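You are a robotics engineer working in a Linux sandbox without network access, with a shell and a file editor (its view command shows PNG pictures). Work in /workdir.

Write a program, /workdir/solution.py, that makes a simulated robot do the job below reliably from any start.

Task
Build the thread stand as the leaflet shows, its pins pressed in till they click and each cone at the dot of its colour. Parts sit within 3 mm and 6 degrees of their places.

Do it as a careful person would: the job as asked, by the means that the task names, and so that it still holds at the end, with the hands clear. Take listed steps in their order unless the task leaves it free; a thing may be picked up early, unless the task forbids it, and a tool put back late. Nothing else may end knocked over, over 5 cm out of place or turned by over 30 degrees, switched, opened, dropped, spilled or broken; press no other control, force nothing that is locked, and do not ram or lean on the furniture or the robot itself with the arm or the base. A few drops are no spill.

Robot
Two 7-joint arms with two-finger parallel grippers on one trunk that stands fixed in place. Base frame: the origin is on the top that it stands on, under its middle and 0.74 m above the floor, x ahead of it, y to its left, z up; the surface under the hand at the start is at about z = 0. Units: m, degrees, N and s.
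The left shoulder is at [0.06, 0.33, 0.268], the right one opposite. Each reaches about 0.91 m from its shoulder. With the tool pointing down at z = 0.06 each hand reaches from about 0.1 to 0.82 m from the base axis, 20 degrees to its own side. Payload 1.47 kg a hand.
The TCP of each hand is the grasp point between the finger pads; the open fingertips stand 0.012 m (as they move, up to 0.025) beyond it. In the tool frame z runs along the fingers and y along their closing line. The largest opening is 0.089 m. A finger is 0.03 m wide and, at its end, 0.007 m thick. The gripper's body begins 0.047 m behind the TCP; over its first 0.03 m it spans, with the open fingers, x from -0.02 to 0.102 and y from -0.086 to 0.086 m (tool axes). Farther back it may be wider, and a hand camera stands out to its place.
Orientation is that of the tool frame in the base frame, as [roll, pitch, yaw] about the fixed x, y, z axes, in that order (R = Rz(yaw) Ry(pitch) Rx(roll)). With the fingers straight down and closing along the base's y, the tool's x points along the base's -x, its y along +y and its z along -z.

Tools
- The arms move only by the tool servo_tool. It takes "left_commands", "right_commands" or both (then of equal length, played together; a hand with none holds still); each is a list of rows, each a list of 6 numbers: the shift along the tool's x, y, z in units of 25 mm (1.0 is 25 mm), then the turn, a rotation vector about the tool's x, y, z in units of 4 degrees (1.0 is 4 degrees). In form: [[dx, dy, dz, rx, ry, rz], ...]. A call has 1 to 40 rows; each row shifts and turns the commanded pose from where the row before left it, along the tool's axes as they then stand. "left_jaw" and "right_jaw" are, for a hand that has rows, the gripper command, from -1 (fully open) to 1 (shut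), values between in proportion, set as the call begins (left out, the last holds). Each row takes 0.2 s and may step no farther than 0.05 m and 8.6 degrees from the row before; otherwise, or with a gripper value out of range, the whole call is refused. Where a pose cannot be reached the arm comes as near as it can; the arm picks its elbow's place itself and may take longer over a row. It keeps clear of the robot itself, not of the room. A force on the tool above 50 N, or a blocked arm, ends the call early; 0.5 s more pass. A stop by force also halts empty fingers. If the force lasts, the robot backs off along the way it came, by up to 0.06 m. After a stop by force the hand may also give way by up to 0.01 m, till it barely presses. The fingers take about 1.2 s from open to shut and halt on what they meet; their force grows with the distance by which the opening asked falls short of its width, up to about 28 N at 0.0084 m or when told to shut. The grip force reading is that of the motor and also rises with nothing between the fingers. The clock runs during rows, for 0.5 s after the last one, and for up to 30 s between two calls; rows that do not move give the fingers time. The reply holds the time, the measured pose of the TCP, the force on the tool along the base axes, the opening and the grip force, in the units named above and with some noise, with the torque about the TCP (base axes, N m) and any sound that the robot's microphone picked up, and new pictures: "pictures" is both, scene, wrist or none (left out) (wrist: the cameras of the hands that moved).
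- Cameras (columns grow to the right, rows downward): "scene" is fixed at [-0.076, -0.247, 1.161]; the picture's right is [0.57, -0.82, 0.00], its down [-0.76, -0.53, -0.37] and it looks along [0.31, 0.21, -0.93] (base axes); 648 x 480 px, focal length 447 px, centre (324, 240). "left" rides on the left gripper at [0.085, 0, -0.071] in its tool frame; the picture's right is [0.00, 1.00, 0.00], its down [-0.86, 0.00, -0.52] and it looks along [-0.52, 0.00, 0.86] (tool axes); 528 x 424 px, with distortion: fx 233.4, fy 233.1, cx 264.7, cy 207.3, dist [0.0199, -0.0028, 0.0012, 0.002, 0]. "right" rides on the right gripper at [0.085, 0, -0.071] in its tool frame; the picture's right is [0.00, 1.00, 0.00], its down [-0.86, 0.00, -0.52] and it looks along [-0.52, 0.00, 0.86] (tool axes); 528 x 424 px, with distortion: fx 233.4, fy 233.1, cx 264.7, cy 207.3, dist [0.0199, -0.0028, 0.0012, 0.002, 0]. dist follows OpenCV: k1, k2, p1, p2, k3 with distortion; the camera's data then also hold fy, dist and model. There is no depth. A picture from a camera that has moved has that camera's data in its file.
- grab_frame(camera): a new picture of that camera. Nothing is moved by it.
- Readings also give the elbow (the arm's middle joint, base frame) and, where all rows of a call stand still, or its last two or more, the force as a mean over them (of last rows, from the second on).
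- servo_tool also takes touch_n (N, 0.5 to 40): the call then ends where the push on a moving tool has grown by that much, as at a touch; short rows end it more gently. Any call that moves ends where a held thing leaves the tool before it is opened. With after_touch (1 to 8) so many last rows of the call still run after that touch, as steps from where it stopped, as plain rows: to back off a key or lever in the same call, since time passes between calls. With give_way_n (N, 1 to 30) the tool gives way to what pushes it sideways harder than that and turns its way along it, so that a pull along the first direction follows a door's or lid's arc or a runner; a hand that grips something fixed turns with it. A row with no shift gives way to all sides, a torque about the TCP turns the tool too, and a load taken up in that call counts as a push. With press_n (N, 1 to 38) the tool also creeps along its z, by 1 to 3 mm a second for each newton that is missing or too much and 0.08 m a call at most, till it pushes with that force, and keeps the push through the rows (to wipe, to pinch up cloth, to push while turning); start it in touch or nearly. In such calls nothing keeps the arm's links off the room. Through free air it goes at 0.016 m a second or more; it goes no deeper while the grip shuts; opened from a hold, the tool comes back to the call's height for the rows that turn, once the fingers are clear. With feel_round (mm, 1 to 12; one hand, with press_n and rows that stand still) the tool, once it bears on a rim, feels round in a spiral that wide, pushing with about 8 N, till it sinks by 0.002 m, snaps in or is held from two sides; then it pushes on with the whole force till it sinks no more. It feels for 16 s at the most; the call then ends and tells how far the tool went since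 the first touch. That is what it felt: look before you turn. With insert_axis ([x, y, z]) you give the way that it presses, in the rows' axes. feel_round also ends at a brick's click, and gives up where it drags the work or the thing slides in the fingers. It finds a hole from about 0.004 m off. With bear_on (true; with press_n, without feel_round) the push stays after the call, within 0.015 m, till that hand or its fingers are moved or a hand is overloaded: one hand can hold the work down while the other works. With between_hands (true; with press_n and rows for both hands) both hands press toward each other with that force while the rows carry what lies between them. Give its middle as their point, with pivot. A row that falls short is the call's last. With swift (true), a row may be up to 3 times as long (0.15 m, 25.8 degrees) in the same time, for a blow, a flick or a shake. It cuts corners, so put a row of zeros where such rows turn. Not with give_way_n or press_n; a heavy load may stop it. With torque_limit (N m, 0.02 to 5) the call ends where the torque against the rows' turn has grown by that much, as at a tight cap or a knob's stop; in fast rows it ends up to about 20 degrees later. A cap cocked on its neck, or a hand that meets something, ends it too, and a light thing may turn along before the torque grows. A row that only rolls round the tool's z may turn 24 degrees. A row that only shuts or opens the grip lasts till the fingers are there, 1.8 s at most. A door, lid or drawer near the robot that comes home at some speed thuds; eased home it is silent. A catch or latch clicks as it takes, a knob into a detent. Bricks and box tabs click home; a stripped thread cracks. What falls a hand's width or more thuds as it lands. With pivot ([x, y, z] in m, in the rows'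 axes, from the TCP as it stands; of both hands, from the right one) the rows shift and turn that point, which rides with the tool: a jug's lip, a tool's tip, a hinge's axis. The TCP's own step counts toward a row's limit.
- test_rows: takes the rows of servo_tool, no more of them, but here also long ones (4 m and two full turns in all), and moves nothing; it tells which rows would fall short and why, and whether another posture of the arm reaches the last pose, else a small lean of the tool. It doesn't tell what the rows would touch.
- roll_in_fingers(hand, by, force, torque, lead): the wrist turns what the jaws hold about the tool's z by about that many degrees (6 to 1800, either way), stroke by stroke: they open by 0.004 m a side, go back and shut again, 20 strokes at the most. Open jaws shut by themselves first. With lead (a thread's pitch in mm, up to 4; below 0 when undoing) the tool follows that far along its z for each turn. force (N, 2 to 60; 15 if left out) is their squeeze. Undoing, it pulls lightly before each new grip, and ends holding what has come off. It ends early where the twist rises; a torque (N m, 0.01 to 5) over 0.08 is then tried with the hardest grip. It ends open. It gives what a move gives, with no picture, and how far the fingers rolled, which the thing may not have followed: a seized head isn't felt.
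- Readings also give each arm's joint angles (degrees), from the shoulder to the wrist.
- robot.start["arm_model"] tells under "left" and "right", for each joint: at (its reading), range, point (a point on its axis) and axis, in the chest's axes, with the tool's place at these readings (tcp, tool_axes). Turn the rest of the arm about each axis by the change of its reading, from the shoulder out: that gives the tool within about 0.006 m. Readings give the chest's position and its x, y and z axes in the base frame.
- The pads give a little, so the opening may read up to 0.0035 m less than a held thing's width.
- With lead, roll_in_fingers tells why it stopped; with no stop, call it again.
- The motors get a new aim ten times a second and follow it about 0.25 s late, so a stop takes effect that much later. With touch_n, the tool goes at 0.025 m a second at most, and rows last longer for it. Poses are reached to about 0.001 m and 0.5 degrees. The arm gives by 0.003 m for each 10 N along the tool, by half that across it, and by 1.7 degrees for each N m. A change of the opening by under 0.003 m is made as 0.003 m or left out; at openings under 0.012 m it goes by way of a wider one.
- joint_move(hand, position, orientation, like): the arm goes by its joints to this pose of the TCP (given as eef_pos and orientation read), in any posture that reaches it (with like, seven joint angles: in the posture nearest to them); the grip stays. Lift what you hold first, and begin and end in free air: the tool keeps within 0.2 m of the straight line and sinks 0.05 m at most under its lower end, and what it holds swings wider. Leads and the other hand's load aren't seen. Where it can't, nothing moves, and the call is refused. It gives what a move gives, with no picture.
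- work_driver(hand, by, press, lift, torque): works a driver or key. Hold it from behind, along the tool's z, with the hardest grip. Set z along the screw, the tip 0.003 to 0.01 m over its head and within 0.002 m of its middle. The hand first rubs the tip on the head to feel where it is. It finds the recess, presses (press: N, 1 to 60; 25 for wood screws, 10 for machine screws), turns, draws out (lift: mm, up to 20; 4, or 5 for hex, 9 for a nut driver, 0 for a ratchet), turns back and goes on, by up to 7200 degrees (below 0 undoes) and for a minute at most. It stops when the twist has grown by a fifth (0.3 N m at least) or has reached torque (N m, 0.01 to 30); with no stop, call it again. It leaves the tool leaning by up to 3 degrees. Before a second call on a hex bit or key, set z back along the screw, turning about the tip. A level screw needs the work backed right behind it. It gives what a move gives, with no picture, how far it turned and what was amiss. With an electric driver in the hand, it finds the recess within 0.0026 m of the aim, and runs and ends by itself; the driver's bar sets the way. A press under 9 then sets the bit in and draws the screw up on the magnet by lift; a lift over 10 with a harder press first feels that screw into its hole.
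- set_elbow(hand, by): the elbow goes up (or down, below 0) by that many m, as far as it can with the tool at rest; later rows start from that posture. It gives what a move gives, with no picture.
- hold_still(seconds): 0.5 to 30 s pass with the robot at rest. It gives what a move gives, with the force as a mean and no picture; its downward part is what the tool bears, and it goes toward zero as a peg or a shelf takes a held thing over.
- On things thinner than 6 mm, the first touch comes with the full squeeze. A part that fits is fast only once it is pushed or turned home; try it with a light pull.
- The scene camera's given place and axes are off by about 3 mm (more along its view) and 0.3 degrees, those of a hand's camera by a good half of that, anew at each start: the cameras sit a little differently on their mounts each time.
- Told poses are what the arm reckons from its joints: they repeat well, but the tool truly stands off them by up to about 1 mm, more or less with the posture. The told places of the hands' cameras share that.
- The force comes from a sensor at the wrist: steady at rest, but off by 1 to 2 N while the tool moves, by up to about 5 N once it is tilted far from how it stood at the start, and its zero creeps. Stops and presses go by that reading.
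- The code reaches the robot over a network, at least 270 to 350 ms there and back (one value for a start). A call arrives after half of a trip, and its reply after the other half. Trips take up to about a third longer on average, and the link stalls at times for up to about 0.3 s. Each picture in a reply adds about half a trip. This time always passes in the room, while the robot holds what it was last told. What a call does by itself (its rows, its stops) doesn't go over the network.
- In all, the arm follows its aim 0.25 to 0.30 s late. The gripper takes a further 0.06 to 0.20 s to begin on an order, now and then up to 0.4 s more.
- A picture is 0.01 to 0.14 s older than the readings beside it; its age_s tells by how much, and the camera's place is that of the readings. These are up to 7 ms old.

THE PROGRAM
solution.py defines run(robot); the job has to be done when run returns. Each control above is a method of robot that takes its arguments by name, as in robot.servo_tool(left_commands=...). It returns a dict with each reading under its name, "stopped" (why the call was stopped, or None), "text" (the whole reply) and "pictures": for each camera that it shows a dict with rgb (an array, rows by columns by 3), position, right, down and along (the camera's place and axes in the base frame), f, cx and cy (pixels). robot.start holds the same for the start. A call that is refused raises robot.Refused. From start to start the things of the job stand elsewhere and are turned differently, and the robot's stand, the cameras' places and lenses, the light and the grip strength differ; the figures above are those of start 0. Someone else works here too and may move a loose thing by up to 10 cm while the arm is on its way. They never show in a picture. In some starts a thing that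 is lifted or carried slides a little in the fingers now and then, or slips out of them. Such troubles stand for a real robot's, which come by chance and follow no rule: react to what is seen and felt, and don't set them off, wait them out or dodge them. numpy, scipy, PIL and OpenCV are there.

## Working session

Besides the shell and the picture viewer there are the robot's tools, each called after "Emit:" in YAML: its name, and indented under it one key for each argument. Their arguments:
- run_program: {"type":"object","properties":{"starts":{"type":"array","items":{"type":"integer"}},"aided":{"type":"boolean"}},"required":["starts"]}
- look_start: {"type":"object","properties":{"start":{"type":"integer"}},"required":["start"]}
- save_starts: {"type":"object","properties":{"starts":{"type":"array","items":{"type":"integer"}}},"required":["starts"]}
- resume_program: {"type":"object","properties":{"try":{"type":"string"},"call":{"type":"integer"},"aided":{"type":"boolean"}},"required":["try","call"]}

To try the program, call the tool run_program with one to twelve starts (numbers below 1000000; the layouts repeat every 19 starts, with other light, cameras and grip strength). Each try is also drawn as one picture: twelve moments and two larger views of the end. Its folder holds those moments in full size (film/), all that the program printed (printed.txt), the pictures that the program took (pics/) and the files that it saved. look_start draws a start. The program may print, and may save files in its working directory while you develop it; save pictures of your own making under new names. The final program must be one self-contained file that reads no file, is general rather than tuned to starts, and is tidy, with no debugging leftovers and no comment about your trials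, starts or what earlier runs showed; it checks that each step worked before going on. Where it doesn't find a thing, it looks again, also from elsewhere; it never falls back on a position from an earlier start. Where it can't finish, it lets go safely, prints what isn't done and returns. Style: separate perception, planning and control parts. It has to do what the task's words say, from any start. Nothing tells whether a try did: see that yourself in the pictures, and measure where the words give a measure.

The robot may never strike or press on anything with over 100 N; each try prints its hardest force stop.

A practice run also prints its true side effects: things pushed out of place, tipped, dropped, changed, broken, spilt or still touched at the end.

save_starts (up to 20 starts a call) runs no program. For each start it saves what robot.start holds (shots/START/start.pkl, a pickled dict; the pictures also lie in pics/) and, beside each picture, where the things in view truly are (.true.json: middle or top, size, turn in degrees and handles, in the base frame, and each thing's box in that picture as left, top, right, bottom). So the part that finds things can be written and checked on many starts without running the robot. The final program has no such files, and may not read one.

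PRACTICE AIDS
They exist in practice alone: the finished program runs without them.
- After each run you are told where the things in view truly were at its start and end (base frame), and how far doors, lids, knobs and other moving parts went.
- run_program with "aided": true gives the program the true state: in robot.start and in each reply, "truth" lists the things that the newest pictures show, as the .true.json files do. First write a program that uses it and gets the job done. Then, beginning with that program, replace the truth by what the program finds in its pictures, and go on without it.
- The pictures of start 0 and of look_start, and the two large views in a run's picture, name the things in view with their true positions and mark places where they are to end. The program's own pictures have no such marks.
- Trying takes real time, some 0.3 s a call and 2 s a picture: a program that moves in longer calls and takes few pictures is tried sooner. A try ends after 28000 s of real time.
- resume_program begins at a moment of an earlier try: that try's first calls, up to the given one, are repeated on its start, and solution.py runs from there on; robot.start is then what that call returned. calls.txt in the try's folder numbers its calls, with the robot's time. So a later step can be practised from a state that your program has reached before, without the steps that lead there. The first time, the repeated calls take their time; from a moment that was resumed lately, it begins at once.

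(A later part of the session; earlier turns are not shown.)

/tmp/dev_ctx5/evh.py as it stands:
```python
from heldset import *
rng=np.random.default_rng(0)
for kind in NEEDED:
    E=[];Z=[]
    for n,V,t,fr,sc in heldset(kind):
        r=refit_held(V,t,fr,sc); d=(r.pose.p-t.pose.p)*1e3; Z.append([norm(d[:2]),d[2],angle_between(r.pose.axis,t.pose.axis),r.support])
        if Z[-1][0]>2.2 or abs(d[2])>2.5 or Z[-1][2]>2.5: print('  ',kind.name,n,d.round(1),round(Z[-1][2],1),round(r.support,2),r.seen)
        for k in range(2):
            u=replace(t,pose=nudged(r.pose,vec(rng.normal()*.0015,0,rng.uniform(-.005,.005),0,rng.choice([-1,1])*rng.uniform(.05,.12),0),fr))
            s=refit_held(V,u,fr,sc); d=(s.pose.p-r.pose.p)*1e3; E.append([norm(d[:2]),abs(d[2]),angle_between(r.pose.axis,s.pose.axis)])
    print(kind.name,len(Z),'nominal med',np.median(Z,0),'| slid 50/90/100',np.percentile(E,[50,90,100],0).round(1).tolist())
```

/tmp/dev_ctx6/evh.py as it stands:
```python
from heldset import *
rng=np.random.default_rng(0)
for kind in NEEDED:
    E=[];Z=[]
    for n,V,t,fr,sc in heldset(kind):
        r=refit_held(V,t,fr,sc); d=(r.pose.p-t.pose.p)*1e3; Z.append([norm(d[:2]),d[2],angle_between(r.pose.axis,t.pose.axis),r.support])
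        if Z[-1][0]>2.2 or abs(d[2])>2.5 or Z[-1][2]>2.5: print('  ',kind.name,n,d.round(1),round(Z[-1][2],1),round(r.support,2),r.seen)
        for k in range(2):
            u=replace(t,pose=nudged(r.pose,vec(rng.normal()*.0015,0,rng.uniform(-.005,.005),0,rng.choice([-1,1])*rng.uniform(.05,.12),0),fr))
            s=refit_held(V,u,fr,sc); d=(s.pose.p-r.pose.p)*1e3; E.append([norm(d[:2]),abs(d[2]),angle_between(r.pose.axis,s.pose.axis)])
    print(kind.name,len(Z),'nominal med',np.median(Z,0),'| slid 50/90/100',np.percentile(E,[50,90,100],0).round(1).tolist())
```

```bash
cd /workdir; ls; ls dev; wc -l dev/p*.py
```

```text
cases
dev
pics
runs
shots
solution.py
start0
view
all.sh
cam.py
chk.py
cs.py
dbg.py
ed.py
evh.py
evp.py
evp2.py
evr.py
evr2.py
extract.py
fake.py
final.py
final015.py
grab.py
heldset.py
hull.py
kin0.py
l17.py
lay.py
mk.sh
mont.py
old3
p0_head.py
p1_geom.py
p2_arm.py
p3a_view.py
p3b_parts.py
p3c_find.py
p3d_scene.py
p4_plan.py
p4b_grips.py
p5_control.py
p5b_crew.py
p6_survey.py
p7_job.py
py
rect.py
rp.py
sol017.py
sol018.py
stress.py
t1.py
t2.py
tr.sh
trace.py
vt.py
why.py
x1.py
x2.py
x2all.py
x3.py
x3all.py
xlib.py
xlib2.py
xlib3.py
     5 dev/p0_head.py
   145 dev/p1_geom.py
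   198 dev/p2_arm.py
   321 dev/p3a_view.py
   172 dev/p3b_parts.py
   257 dev/p3c_find.py
   300 dev/p3d_scene.py
   236 dev/p4_plan.py
   273 dev/p4b_grips.py
   143 dev/p5_control.py
   163 dev/p5b_crew.py
   150 dev/p6_survey.py
   389 dev/p7_job.py
  2752 total
```

```bash
cd /workdir/dev; cat p3c_find.py
```

```text
# =====================================================================================
# Perception: finding things on the table
# =====================================================================================

RUN_ON = 0.6  # how much edges that run on past a rod's ends count against it


class TopView:
    """The edges of several pictures, laid onto level planes over a patch of the table."""

    def __init__(self, views, low, high, cell):
        self.views, self.cell = views, cell
        self.grid = np.stack(np.meshgrid(np.arange(low[0], high[0], cell), np.arange(low[1], high[1], cell),
                                         indexing="ij"), -1).astype(np.float32)
        self._planes = {}

    def image_of(self, view, z):
        """A view's logarithmic colours on the plane at a height, and which cells it shows."""
        points = np.dstack([self.grid[::4, ::4], np.full(self.grid[::4, ::4].shape[:2], z)])
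        sparse = np.dstack([view.project(points), unit(view.pose.p - points)[..., 2]]).astype(np.float32)
        rows, columns = np.indices(self.grid.shape[:2], np.float32) / 4
        u, v, steepness = cv2.split(cv2.remap(sparse, columns, rows, cv2.INTER_LINEAR, borderMode=cv2.BORDER_REPLICATE))
        seen = (cv2.remap(view.clear, u, v, cv2.INTER_NEAREST) > 0) & (steepness > 0.5)
        blur = 0.4 * self.cell * view.focal[0] / max(view.pose.p[2] - z, 0.05)
        return cv2.remap(cv2.GaussianBlur(np.log(view.rgb + 20), (0, 0), blur), u, v, cv2.INTER_LINEAR), seen

    def _edges_of(self, view, z):
        image, seen = self.image_of(view, z)
        image = cv2.GaussianBlur(image, (0, 0), 0.7)
        gx, gy = cv2.Sobel(image, cv2.CV_32F, 0, 1, scale=1 / 8), cv2.Sobel(image, cv2.CV_32F, 1, 0, scale=1 / 8)
        xx, yy, xy = (cv2.transform(product, np.full((1, 3), 1 / 3)) for product in (gx * gx, gy * gy, gx * gy))
        energy = xx + yy + np.float32(0.015 ** 2)
        planes = [(xx - yy) / energy, 2 * xy / energy]
        for tone in (BRIGHT, WARM):
            sx, sy = cv2.transform(gx, tone[None]), cv2.transform(gy, tone[None])
            length = np.sqrt(sx * sx + sy * sy + np.float32(0.025 ** 2))
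            planes += [sx / length, sy / length]
        return np.stack(planes + [np.ones_like(energy)]) * seen

    def planes(self, z):
        """Doubled edge direction, slope of brightness and slope of warmth at a height, as means over the views."""
        level = round(z / 0.0045)
        if level not in self._planes:
            total = sum(self._edges_of(view, 0.0045 * level) for view in self.views)
            self._planes[level] = total[:-1] / np.maximum(total[-1], 1)
        return self._planes[level]

    def scores(self, outline, most=56):
        """How well the outline, seen from above, fits with its origin over each cell."""
        points, along, outward, visible = outline.seen_from(vec(0, 0, 10))
        chosen = np.flatnonzero(visible & (np.abs(along[:, 2]) < 0.5))
        chosen = chosen[np.linspace(0, len(chosen) - 1, min(most, len(chosen))).round().astype(int)]
        total = np.zeros(self.grid.shape[:2], np.float32)
        for k in chosen:
            normal = unit(vec(along[k, 1], -along[k, 0]))
            nx, ny = normal if normal @ outward[k, :2] > 0 else -normal
            bright, warm = outline.tone[k] @ BRIGHT, outline.tone[k] @ WARM
            weights = (0, 0, -bright * nx, -bright * ny, -warm * nx, -warm * ny) if outline.tone[k].any() else (
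                nx * nx - ny * ny, 2 * nx * ny)
            shift = np.round(points[k, :2] / self.cell).astype(int)
            source, target = (tuple(slice(max(s * d, 0), max(size + min(s * d, 0), 0))
                                    for d, size in zip(shift, total.shape)) for s in (1, -1))
            for plane, weight in zip(self.planes(points[k, 2]), weights):
                if abs(weight) > 0.01 and total[target].size:
                    cv2.scaleAdd(plane[source], weight, total[target], total[target])
        return total / len(chosen)

    def peaks(self, kind, poses, count):
        """The best places of a kind of thing that stands in one of the poses, shifted over the patch."""
        best, which = np.full(self.grid.shape[:2], -1, np.float32), np.zeros(self.grid.shape[:2], int)
        for index, pose in enumerate(poses):
            score = self.scores(kind.outline.moved(pose))
            if kind.beyond:
                score -= RUN_ON * np.maximum(self.scores(kind.beyond.moved(pose)), 0)
            which[score > best] = index
            best = np.maximum(best, score)
        tops = np.argwhere((best == ndimage.maximum_filter(best, 7)) & (best > 0.2))
        tops = tops[np.argsort(-best[tuple(tops.T)])[:count]]
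        return [poses[which[i, j]].shifted(vec(*self.grid[i, j], 0)) for i, j in tops]


def headings_for(kind, rest):
    """The turns about the vertical under which a thing at rest has to be looked for."""
    if kind.is_round and rest != "lying":
        return [0.0]
    span = {BASE: 2 * np.pi, HOLDER: 2 * np.pi, CONE: 2 * np.pi}.get(kind, 2 * np.pi if rest == "on edge" else np.pi)
    turns = np.arange(0, span, 2.5 * kind.cell / kind.half_length)
    return turns[turns < 0.9] - 0.45 if kind in (PIN_BOARD, CONE_BOARD) else turns


def frame_of(thing):
    """A level frame in a resting thing's middle, with x along a lying one."""
    x, y, _ = thing.pose.R @ thing.kind.rests.get(thing.rest, Pose()).R[0]
    return Pose(thing.middle, rot_z(np.arctan2(y, x)))


def laid_flat(thing, level):
    """The thing as it rests if nothing but one level bears it."""
    pose = Pose(R=frame_of(thing).R) @ thing.kind.rests[thing.rest]
    shift = thing.middle - pose @ vec(0, 0, thing.kind.height / 2)
    return replace(thing, pose=pose.shifted(vec(*shift[:2], level)))


def play_of(thing, shift, rise, tilt):
    """Prior spread of a resting thing's pose in its frame; a round one does not turn about its axis."""
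    play = vec(shift, shift, rise, tilt, tilt, shift / thing.kind.half_length)
    if thing.kind.is_round:
        play[3 if thing.rest == "lying" else 5] = 0
    return play


def refit(views, thing, shift, rise=0.0005, screens=(), outline=None, tilt=0.0):
    """The thing, fitted to the views from where it is thought to be."""
    depth = min(norm(view.pose.p - thing.middle) for view in views)
    reaches = np.geomspace(np.clip(1.5 * shift * views[0].focal[0] / depth, 2, 10), 1.5, 3)
    fit = fit_outline(views, outline or thing.kind.outline, thing.pose, play_of(thing, shift, rise, tilt),
                      frame_of(thing), reaches, screens)
    return replace(thing, pose=fit.pose, support=fit.support, seen=fit.seen)


def shifts(size):
    return [vec(x, y, 0, 0, 0, 0) * size for x, y in ((0, 0), (1, 0), (-1, 0), (0, 1), (0, -1))]


def tilts(angle, rise=0.0):
    return [np.roll(start, 3) + vec(0, 0, rise * start.any(), 0, 0, 0) for start in shifts(angle)]


def likeliest(favourite, rivals, margin):
    """The favourite among some fits, unless a rival has that much more support."""
    return max([favourite, *rivals], key=lambda thing: thing.support + margin * (thing is favourite))


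def refit_widely(views, thing, frame, play, starts, screens=()):
    """Fits a thing that may have slid or tipped, from several `starts` (changes about `frame`).

    The first start is the likeliest; another has to fit clearly better."""
    fits = [fit_outline(views, thing.kind.outline, nudged(thing.pose, start, frame), play, frame, (4, 3, 2, 1.5),
                        screens) for start in starts if not start[play == 0].any()]
    best = max(fits, key=lambda fit: fit.seen * (fit.support - 0.3 + 0.08 * (fit is fits[0])))
    return replace(thing, pose=best.pose, support=best.support, seen=best.seen)


def refit_held(views, thing, frame):
    """Fits a held part, which can only slide and turn between the pads; `frame` has the tool's axes there.

    A pin that was found lying may be the other way round."""
    lengthwise, play = frame.R.T @ thing.pose.axis, vec(0.0012, 0.0008, 0.002, 0.01, 0.04, 0.01)
    starts = [vec(*(slide * lengthwise), 0, turn, 0)
              for slide in (0, -0.005, 0.005) for turn in (0, -0.1, 0.1, -0.23, 0.23)]
    best = refit_widely(views, thing, frame, play, starts)
    if thing.kind is PIN and thing.rest == "lying":
        best = likeliest(best, [refit_widely(views, best.end_for_end(), frame, play, starts[:1])], 0.04)
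    return best


def candidates(views, kind, rest, low, high, count):
    """Rough places where a thing of this kind may rest in a patch of the table."""
    top = TopView(views, low - kind.half_length, high + kind.half_length, kind.cell)
    level = 0.0045 if kind.height else 0.0
    poses = [Pose((0, 0, level), rot_z(turn)) @ kind.rests[rest] for turn in headings_for(kind, rest)]
    found = [Thing(kind, pose.raised(-level), rest) for pose in top.peaks(kind, poses, 2 * count)]
    return [thing for thing in found if (low < thing.middle[:2]).all() and (thing.middle[:2] < high).all()][:count]


def shine_of(image):
    """How well a pin along the rows fits at each cell (1 mm): a grey shine between two dark rims, that ends with it."""
    image = cv2.blur(image, (7, 1))
    bright, warm, is_seen = image[..., 0], image[..., 1], image[..., 2] > 0.99
    rims = np.where(is_seen, bright, np.float32(99))
    shine = np.clip((bright - np.maximum(np.roll(rims, 4, 0), np.roll(rims, -4, 0))) / 0.1, 0, 1)
    shine *= is_seen & (warm < 0.17)
    ends = cv2.blur(shine, (21, 1))
    return cv2.blur(shine, (81, 1)) - RUN_ON * np.maximum(np.roll(ends, 63, 1), np.roll(ends, -63, 1))


def lying_pins(view, centre, radius):
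    """Rough places of pins that lie around a point, with their shine as their support."""
    top = TopView([view], centre[:2] - radius - 0.06, centre[:2] + radius + 0.06, 0.001)
    image, seen = top.image_of(view, 0.009)
    image = np.dstack([(image - np.log(view.tint)) @ np.column_stack([BRIGHT, WARM]), seen]).astype(np.float32)
    middle = (np.array(image.shape[1::-1]) - 1) / 2
    for turn in range(0, 180, 3):
        matrix = cv2.getRotationMatrix2D(middle.tolist(), turn, 1)
        score = shine_of(cv2.warpAffine(image, matrix, image.shape[1::-1]))
        for row, column in np.argwhere((score == cv2.dilate(score, np.ones((7, 61)))) & (score > 0.25)):
            y, x = cv2.invertAffineTransform(matrix) @ vec(column, row, 1) * 0.001 + top.grid[0, 0, ::-1]
            pose = Pose((x, y, 0.0045), rot_z(np.radians(90 - turn))) @ PIN.rests["lying"]
            yield Thing(PIN, pose, "lying", float(score[row, column]))


def lying_masts(view, centre, radius):
    """Rough places of a mast that lies around a point."""
    for rest in MAST.rests:
        for guess in candidates([view], MAST, rest, centre[:2] - radius, centre[:2] + radius, 5):
            yield less_run_on([view], refit([view], replace(guess, pose=guess.pose.raised(0.0045)), 0.004))


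def less_run_on(views, rod, screens=()):
    """The rod, with less support as far as its edges run on past either end."""
    beyond = rod.kind.beyond
    ends = [support_of(views, beyond[side * beyond.point[:, 2] > 0], rod.pose, screens) for side in (-1, 1)]
    return replace(rod, support=rod.support - RUN_ON * max(max(end.support - 0.2, 0) for end in ends))


def crossed(sightings):
    """The rod behind two (view, rod) sightings, each of which is right but for its distance; None if there is none."""
    eyes, rods = [view.pose.p for view, _ in sightings], [rod for _, rod in sightings]
    sights = [rod.middle - eye for eye, rod in zip(eyes, rods)]
    normals = [unit(np.cross(rod.pose.axis, sight)) for sight, rod in zip(sights, rods)]
    axis = np.cross(*normals)
    if norm(axis) < 0.3:
        return None
    middles = [eyes[i] + sights[i] * (normals[k] @ (eyes[k] - eyes[i])) / (normals[k] @ sights[i])
               for i, k in ((0, 1), (1, 0))]
    axis = unit(axis * (axis @ rods[0].pose.axis))
    if norm(middles[0] - middles[1]) > 0.025 or abs(axis[2]) > 0.6:
        return None
    turn = rot_between(rods[0].pose.axis, axis) @ rods[0].pose.R
    return replace(rods[0], pose=Pose(np.mean(middles, 0) - axis * rods[0].kind.height / 2, turn))


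def ways_to_lie(rod):
    """A lying rod in each of the ways that look alike from afar."""
    if rod.kind is PIN:
        return [rod, rod.end_for_end()]
    other, = (rest for rest in rod.kind.rests if rest != rod.rest)
    turn = rod.kind.rests[rod.rest].R.T @ rod.kind.rests[other].R
    return [rod, replace(rod, pose=rod.pose @ Pose(R=turn), rest=other)]


def hue_gap(a, b):
    return np.abs((a - b + 180) % 360 - 180)


def colours_of(views, surface, pose):
    """The colours of a surface's points, wherever a view shows them."""
    colours = [np.zeros((0, 3))]
    for view in views:
        points, _, _, visible = surface.seen_from(pose.inv() @ view.pose.p)
        points = (pose @ points)[visible]
        points = points[view.shows(points)]
        if len(points):
            colours.append(view.colours(view.project(points)) / view.tint)
    return np.concatenate(colours).astype(np.float32)


def hue_of(colours, least_saturation):
    """The hue (degrees) that most of the colours share, or None."""
    if len(colours) < 5:
        return None
    hues, saturations, _ = cv2.cvtColor(np.maximum(colours, 0)[None], cv2.COLOR_RGB2HSV)[0].T
    alike = (hue_gap(hues[:, None], hues) < 15) & (saturations > least_saturation)
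    best = np.argmax(alike.sum(1))
    return float(hues[best]) if alike[best].mean() > 0.55 else None
```

```bash
cd /workdir/dev; cat p3d_scene.py; cat evh.py
```

```text
# =====================================================================================
# Perception: what stands where
# =====================================================================================

SURE, DOUBTFUL = 0.55, 0.35  # support above which a thing is taken as found, and below which as gone


def levelled(pose, z=0.0):
    return Pose((*pose.p[:2], z), rot_z(pose.yaw))


def overlap(thing, solids):
    """How deep the core of a thing lies in any of the solids."""
    core = thing.pose @ thing.kind.hull[:, :3]
    return max((-(solid.distance(core) - 0.5 * thing.kind.hull[:, 3]).min() for solid in solids), default=-1.0)


class Scene:
    """The base, the two boards, the loose parts and the parts built so far (these in the base's frame)."""

    def __init__(self):
        self.fixtures = {}
        self.furniture = []
        self.loose = []
        self.built = []
        self.dot_hues = []

    @property
    def base(self):
        return self.fixtures[BASE].pose

    def in_place(self, thing):
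        return thing.placed(self.base) if thing in self.built else thing

    def at_station(self, x):
        return [thing for thing in self.built if abs(thing.pose.p[0] - x) < 0.02]

    def solids(self, *left_out):
        """The solids of all loose and built parts."""
        return [solid for thing in self.loose + self.built if thing not in left_out
                for solid in self.in_place(thing).solids]

    def covers(self, *left_out):
        """The solids of the parts whose places are sure."""
        return self.solids(*left_out, *[thing for thing in self.loose if thing.support < DOUBTFUL])

    def screens(self, *left_out):
        """What may hide a part: the other parts, and what stands up from the base and the boards."""
        return self.covers(*left_out) + [solid for thing in self.fixtures.values() for solid in thing.solids[1:]]

    def supports(self):
        return [TABLE] + [solid for thing in self.fixtures.values() for solid in thing.solids]

    def level_at(self, point):
        """Height of the table, board or base plate under a point."""
        plates = [thing.solids[0] for thing in self.fixtures.values()]
        return max([2 * plate.half[2] for plate in plates if plate.distance(vec(*point[:2], 0.004)[None]) < 0.004],
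                   default=0.0)

    def levels_under(self, thing):
        return sorted({self.level_at(point) for point in thing.pose @ thing.kind.hull[:, :3]})

    def is_on_table(self, points, border=0.0):
        """Which points lie over the table, that far inside its near and right edges."""
        right = self.fixtures[PIN_BOARD].pose.p[1] - TABLE_WIDTH_FROM_PIN_BOARD
        return (points[..., 0] > 0.02 + border) & (points[..., 1] > right + border)

    def room_at(self, points, level=BOARD_TOP):
        """How far points are from anything that stands up from a level."""
        solids = self.solids() + self.furniture + COLUMNS + HEAD_POST + self.supports()
        tall = [solid for solid in solids if solid.pose.p[2] + np.abs(solid.pose.R[2]) @ solid.half > level + 0.003]
        return np.min([solid.distance(points) for solid in tall], 0)

    def open_spots(self, kind, near, count=6):
        """Level places, nearest to a point first, with room for a part and for a hand around it."""
        grid = np.array([(x, y, 0.03) for x in np.arange(0.18, 0.5, 0.03) for y in np.arange(-0.6, 0.6, 0.03)])
        grid = grid[self.is_on_table(grid, 0.14)]
        boards = [self.fixtures[board].solids[0] for board in (PIN_BOARD, CONE_BOARD)]
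        edge = np.min([np.abs(replace(board, half=board.half + EZ).distance(grid)) for board in boards], 0)
        costs = (np.linalg.norm((grid - near)[:, :2], axis=1) + 50 * np.maximum(kind.half_length - edge, 0)
                 + 10 * np.maximum(kind.half_length + 0.07 - self.room_at(grid), 0))
        spots = []
        for spot in grid[np.argsort(costs)]:
            if len(spots) < count and all(norm((spot - other)[:2]) > 0.08 for other in spots):
                spots.append(vec(*spot[:2], self.level_at(spot)))
        return spots

    @contextlib.contextmanager
    def without(self, things):
        """The scene as it would be with some loose parts taken away."""
        loose, self.loose = self.loose, [thing for thing in self.loose if thing not in things]
        try:
            yield
        finally:
            self.loose = loose

    def missing(self, kind):
        """How many parts of a kind are neither built in nor known to lie somewhere."""
        return NEEDED[kind] - sum(t.kind is kind for t in self.built) - len(self.at_hand(kind))

    def at_hand(self, kind, hue=None):
        return [t for t in self.loose if t.kind is kind and t.support >= DOUBTFUL and hue in (None, t.hue)]

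    # ---- base and boards

    def spot_fixture(self, views, kind, low, high):
        """Searches a patch of the table for the base or a board."""
        found = [refit([view], thing, 2 * kind.cell, 0.004, self.covers())
                 for view in views for thing in candidates([view], kind, "standing", low, high, 6)]
        found = [thing for thing in found if thing.seen >= 0.6 * len(kind.outline)]
        best = max(found, key=lambda thing: thing.support, default=None)
        if best is None or best.support < (0.8 if kind is BASE else 0.62):
            return False
        self.move_fixture(kind, best.pose)
        return True

    def furnish(self):
        """Places the walls, the leaflet and the tub, which stand around the pin board."""
        self.furniture = [solid.moved(Pose(self.fixtures[PIN_BOARD].pose.p)) for solid in AROUND_PIN_BOARD]

    def move_fixture(self, kind, pose):
        """Notes a new place of the base or a board; what stands in a board's slots goes along."""
        pose, before = levelled(pose), self.fixtures.get(kind)
        for part, (board, slots) in SLOTS.items():
            if board is kind and before is None:
                self.loose += [Thing(part, pose @ slot, IN_SLOT, 1.0) for slot in slots]
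            elif board is kind:
                for thing in self.loose:
                    if thing.kind is part and thing.rest == IN_SLOT:
                        thing.pose = pose @ before.pose.inv() @ thing.pose
        self.fixtures[kind] = Thing(kind, pose)

    def adjust_board(self, views, kind):
        board = self.fixtures[kind]
        fits = [refit(views, replace(board, pose=board.pose.shifted(start[:3])), 0.006, 0.001, self.covers())
                for start in shifts(0.011)]
        best = max(fits, key=lambda fit: fit.support)
        if best.support >= SURE:
            self.move_fixture(kind, best.pose)

    def sight_base(self, views, screens=()):
        """The base as these views show it from its known place."""
        return refit(views, self.fixtures[BASE], 0.002, 0.001, self.covers() + list(screens),
                     BASE.outline + BOSS_HOLES)

    def anchor(self, view, base, screens=()):
        """Shifts a view's camera so that it sees the base at a given pose; tells whether the base was clear in it."""
        seen = self.sight_base([view], screens)
        view.pose = base @ seen.pose.inv() @ view.pose
        return seen.seen >= 40 and seen.support >= SURE

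    def read_dots(self, views):
        """Notes the hues of the dots, and returns the camera's tint, which the pale plate gives away."""
        tint = np.median(colours_of(views, PLATE_FACE, self.base), 0) / PLATE_COLOUR
        hues = [hue_of(colours_of(views, dot, self.base) / tint, 0.1) for dot in DOTS]
        if None not in hues:
            self.dot_hues = hues
        return tint

    # ---- built parts

    def sight_top(self, views, mast, base):
        """How far the top of the built mast, which has some play, stands aside of the base's middle."""
        thing = mast.placed(base)
        fit = fit_outline(views, MAST.outline, thing.pose, vec(0.0003, 0.0003, 0.0005, 0.02, 0.02, 0),
                          thing.pose, (4, 2, 1.5), self.covers(mast))
        if fit.support >= SURE and fit.seen >= 10:
            mast.pose = base.inv() @ fit.pose
        return base.R @ (mast.pose @ vec(0, 0, MAST.height) * vec(1, 1, 0))

    def sight_built(self, views, thing):
        """A part that has just been let go, as the views show it: in its seat, or stuck above it."""
        placed = thing.placed(self.base)
        base = self.sight_base(views, placed.solids)
        base = base.pose if base.support >= DOUBTFUL else self.base
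        placed, starts = thing.placed(base), [vec(0, 0, rise, 0, 0, 0) for rise in (0, 0.006, 0.012)]
        seen = refit_widely(views, placed, Pose(placed.middle), vec(0.002, 0.002, 0.003, 0.03, 0.03, 0.02), starts,
                            self.covers(*self.at_station(thing.pose.p[0])))
        return seen.placed(base.inv())

    # ---- loose parts

    def _dot_hue_of(self, views, cone):
        hue = hue_of(colours_of(views, THREAD, cone.pose), 0.3)
        if hue is not None:
            nearest = min(self.dot_hues, key=lambda dot: hue_gap(dot, hue))
            if hue_gap(nearest, hue) < 30:
                return nearest
        return None

    def note_dropped(self, thing):
        """A part that has left a hand may stand right below, until it has been seen somewhere."""
        lowest = (thing.pose @ np.outer([0, thing.kind.height], EZ))[:, 2].min()
        self.loose.append(Thing(thing.kind, thing.pose.raised(self.level_at(thing.middle) - lowest), DROPPED))

    def forget_unsure(self, kind):
        self.loose = [thing for thing in self.loose if thing.kind is not kind or thing.support >= DOUBTFUL]

    def sight_loose(self, views, thing, shift, screens):
        """A loose part as the views show it near its known place."""
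        if thing.rest in thing.kind.rests:
            return refit(views, thing, shift, 0.001, screens, tilt=0.02)
        if thing.rest == IN_BASE:
            play = vec(0.001, 0.001, 0.003, 0.06, 0.06, 0)
            return refit_widely(views, thing, Pose(thing.pose.p + 0.008 * EZ), play, tilts(0.1), screens)
        return refit_widely(views, thing, frame_of(thing), play_of(thing, 0.001, 0.0005, 0.005), shifts(0.005), screens)

    def _settled(self, views, thing, screens):
        """A resting part lies flat, unless it clearly leans on an edge or on another part."""
        levels = self.levels_under(thing)
        if len(levels) > 1 or levels == [PLATE_TOP]:
            play = play_of(thing, 0.002, 0.004, 0.1)
            thing = refit_widely(views, thing, frame_of(thing), play, tilts(0.13, 0.005), screens)
        flat = laid_flat(thing, self.level_at(thing.middle))
        thing.pose = thing.pose.raised(max(flat.middle[2] - thing.middle[2], 0))
        return likeliest(refit(views, flat, 0.001, screens=screens), [thing], 0.08)

    def _upright_rods(self, kind):
        """A pin or mast in each place where one may stand: in a hole, or about where it was dropped."""
        board, slots = SLOTS[kind]
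        dropped = [levelled(thing.pose, thing.pose.p[2]) for thing in self.loose
                   if thing.kind is kind and thing.rest == DROPPED and thing.pose.axis[2] > 0.9]
        return ([Thing(kind, self.fixtures[board].pose @ slot, IN_SLOT) for slot in slots]
                + [Thing(kind, self.base @ Pose((x, 0, 0.021)), IN_BASE)
                   for x in STATIONS if kind is PIN and not self.at_station(x)]
                + [Thing(kind, pose.shifted(start[:3]), DROPPED) for pose in dropped for start in shifts(0.012)])

    def spot(self, views, kind, centre, radius):
        """Searches the table around a point for parts of a kind, but for lying rods, and keeps the best of all known."""
        if kind in SLOTS:
            guesses = [thing for thing in self._upright_rods(kind) if norm((thing.middle - centre)[:2]) < radius]
        else:
            guesses = [replace(thing, pose=thing.pose.raised(self.level_at(thing.middle))) for rest in kind.rests
                       for thing in candidates(views, kind, rest, centre[:2] - radius, centre[:2] + radius, 8)]
        screens = self.screens(*[thing for thing in self.loose if thing.kind is kind])
        found = []
        for guess in guesses:
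            thing = self.sight_loose(views, guess, 2 * kind.cell, screens)
            if thing.rest in kind.rests:
                thing = self._settled(views, thing, screens)
            if kind is CONE:
                thing.hue = self._dot_hue_of(views, thing)
            if thing.support >= SURE and thing.seen >= 0.25 * len(kind.outline) and (
                    kind is not CONE or thing.hue is not None):
                found.append(thing)
        self._keep_best(kind, found)

    def hints(self, view, kind, centre, radius):
        """What one view shows around a point that may be a lying rod of a kind, the likeliest first."""
        screens = self.screens() + self.furniture
        walls = self.furniture + HEAD_POST + COLUMNS
        hints = []
        for rod in sorted((lying_pins if kind is PIN else lying_masts)(view, centre, radius), key=lambda t: -t.support):
            core = rod.pose @ kind.hull[:, :3]
            if (rod.support >= DOUBTFUL and np.abs(rod.middle - centre)[:2].max() < radius
                    and self.is_on_table(rod.middle) and not any(rod.is_like(hint) for hint in hints)
                    and np.median(np.min([wall.distance(core) for wall in walls], 0)) > 0.002
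                    and hidden_by(screens, view.pose.p, core).mean() < 0.6):
                hints.append(rod)
        return hints

    def confirm(self, views, hint):
        """Notes a lying rod if close views from several sides agree on one about a hint; tells whether they do."""
        kind, screens = hint.kind, self.screens()
        sightings = [(view, rod) for view in views for rod in self.hints(view, kind, hint.middle, 0.04)[:2]]
        rods = [rod for rod in map(crossed, itertools.combinations(sightings, 2)) if rod]
        fits = [refit(views, way, 0.003, 0.003, screens, tilt=0.05) for rod in rods for way in ways_to_lie(rod)]
        if not fits:
            return False
        best = self._settled(views, max(fits, key=lambda fit: fit.support), screens)
        if less_run_on(views, best, screens).support < 0.45 or overlap(best, self.supports()) > 0:
            return False
        self._keep_best(kind, [best])
        return best in self.loose

    def _keep_best(self, kind, found):
        built = [thing for thing in self.built if thing.kind is kind]
        others = [thing for thing in self.loose if thing.kind is not kind]
        taken = self.furniture + HEAD_POST + COLUMNS + self.solids(*self.loose)
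        kept = []
        for thing in sorted(found + [t for t in self.loose if t.kind is kind], key=lambda t: -t.support):
            rivals = kept + [t for t in others if t.support > thing.support]
            if (len(kept) + len(built) < NEEDED[kind]
                    and overlap(thing, taken + [solid for t in rivals for solid in t.solids]) < 0
                    and (thing.hue is None or thing.hue not in [t.hue for t in kept + built])):
                kept.append(thing)
        self.loose = others + kept

    def check(self, view, but):
        """The loose parts, but for one, that the view should show and does not."""
        gone = []
        for thing in self.loose:
            if (thing is not but and thing.kind not in SLOTS and thing.support >= DOUBTFUL
                    and norm(thing.middle - view.pose.p) < 0.35 and view.shows(thing.middle[None], border=25)):
                seen = refit([view], thing, 0.003, 0.001, self.screens(thing))
                if seen.seen >= 0.3 * len(thing.kind.outline) and seen.support < 0.25:
                    gone.append(thing)
        return gone


from evr import *
part=int(sys.argv[1]); res=[]
C=[(n,e) for n,e in C if n.startswith('017')]
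for j,(n,e) in enumerate(C):
    T=label(n,e); kind=KINDS[e['kind']]
    if j%2!=part or not (T and norm((T.middle-e['c'])[:2])<.2 and j%4<2 or j%7==0 or kind is MAST and j%3==0): continue
    s=scene_of(e['before']); s.loose=[t for t in s.loose if not (t.kind is kind and t.rest in kind.rests)]
    for v in views_of(n,e):
        t0=time.process_time(); F=s.hints(v,kind,e['c'],.2); dt=time.process_time()-t0
        vis=0
        if T:
            H=T.pose@kind.hull[:,:3]; vis=(v.shows(H)&~hidden_by(s.screens(),v.pose.p,H)).mean()*(unit(v.pose.p-T.middle)[2]>.5)*(norm((T.middle-e['c'])[:2])<.2)
        ok=lambda t: T and norm(v.project(t.middle)-v.project(T.middle))<20 and abs(t.pose.axis@T.pose.axis)>.95
        res.append((kind.name,n[-2:],e['i'],vis,max([t.support for t in F if ok(t)],default=0),[(t.support,tuple(t.middle[:2].round(2))) for t in F if not ok(t)],dt))
pickle.dump(res,open(f'/tmp/evh{part}.pkl','wb'))
```

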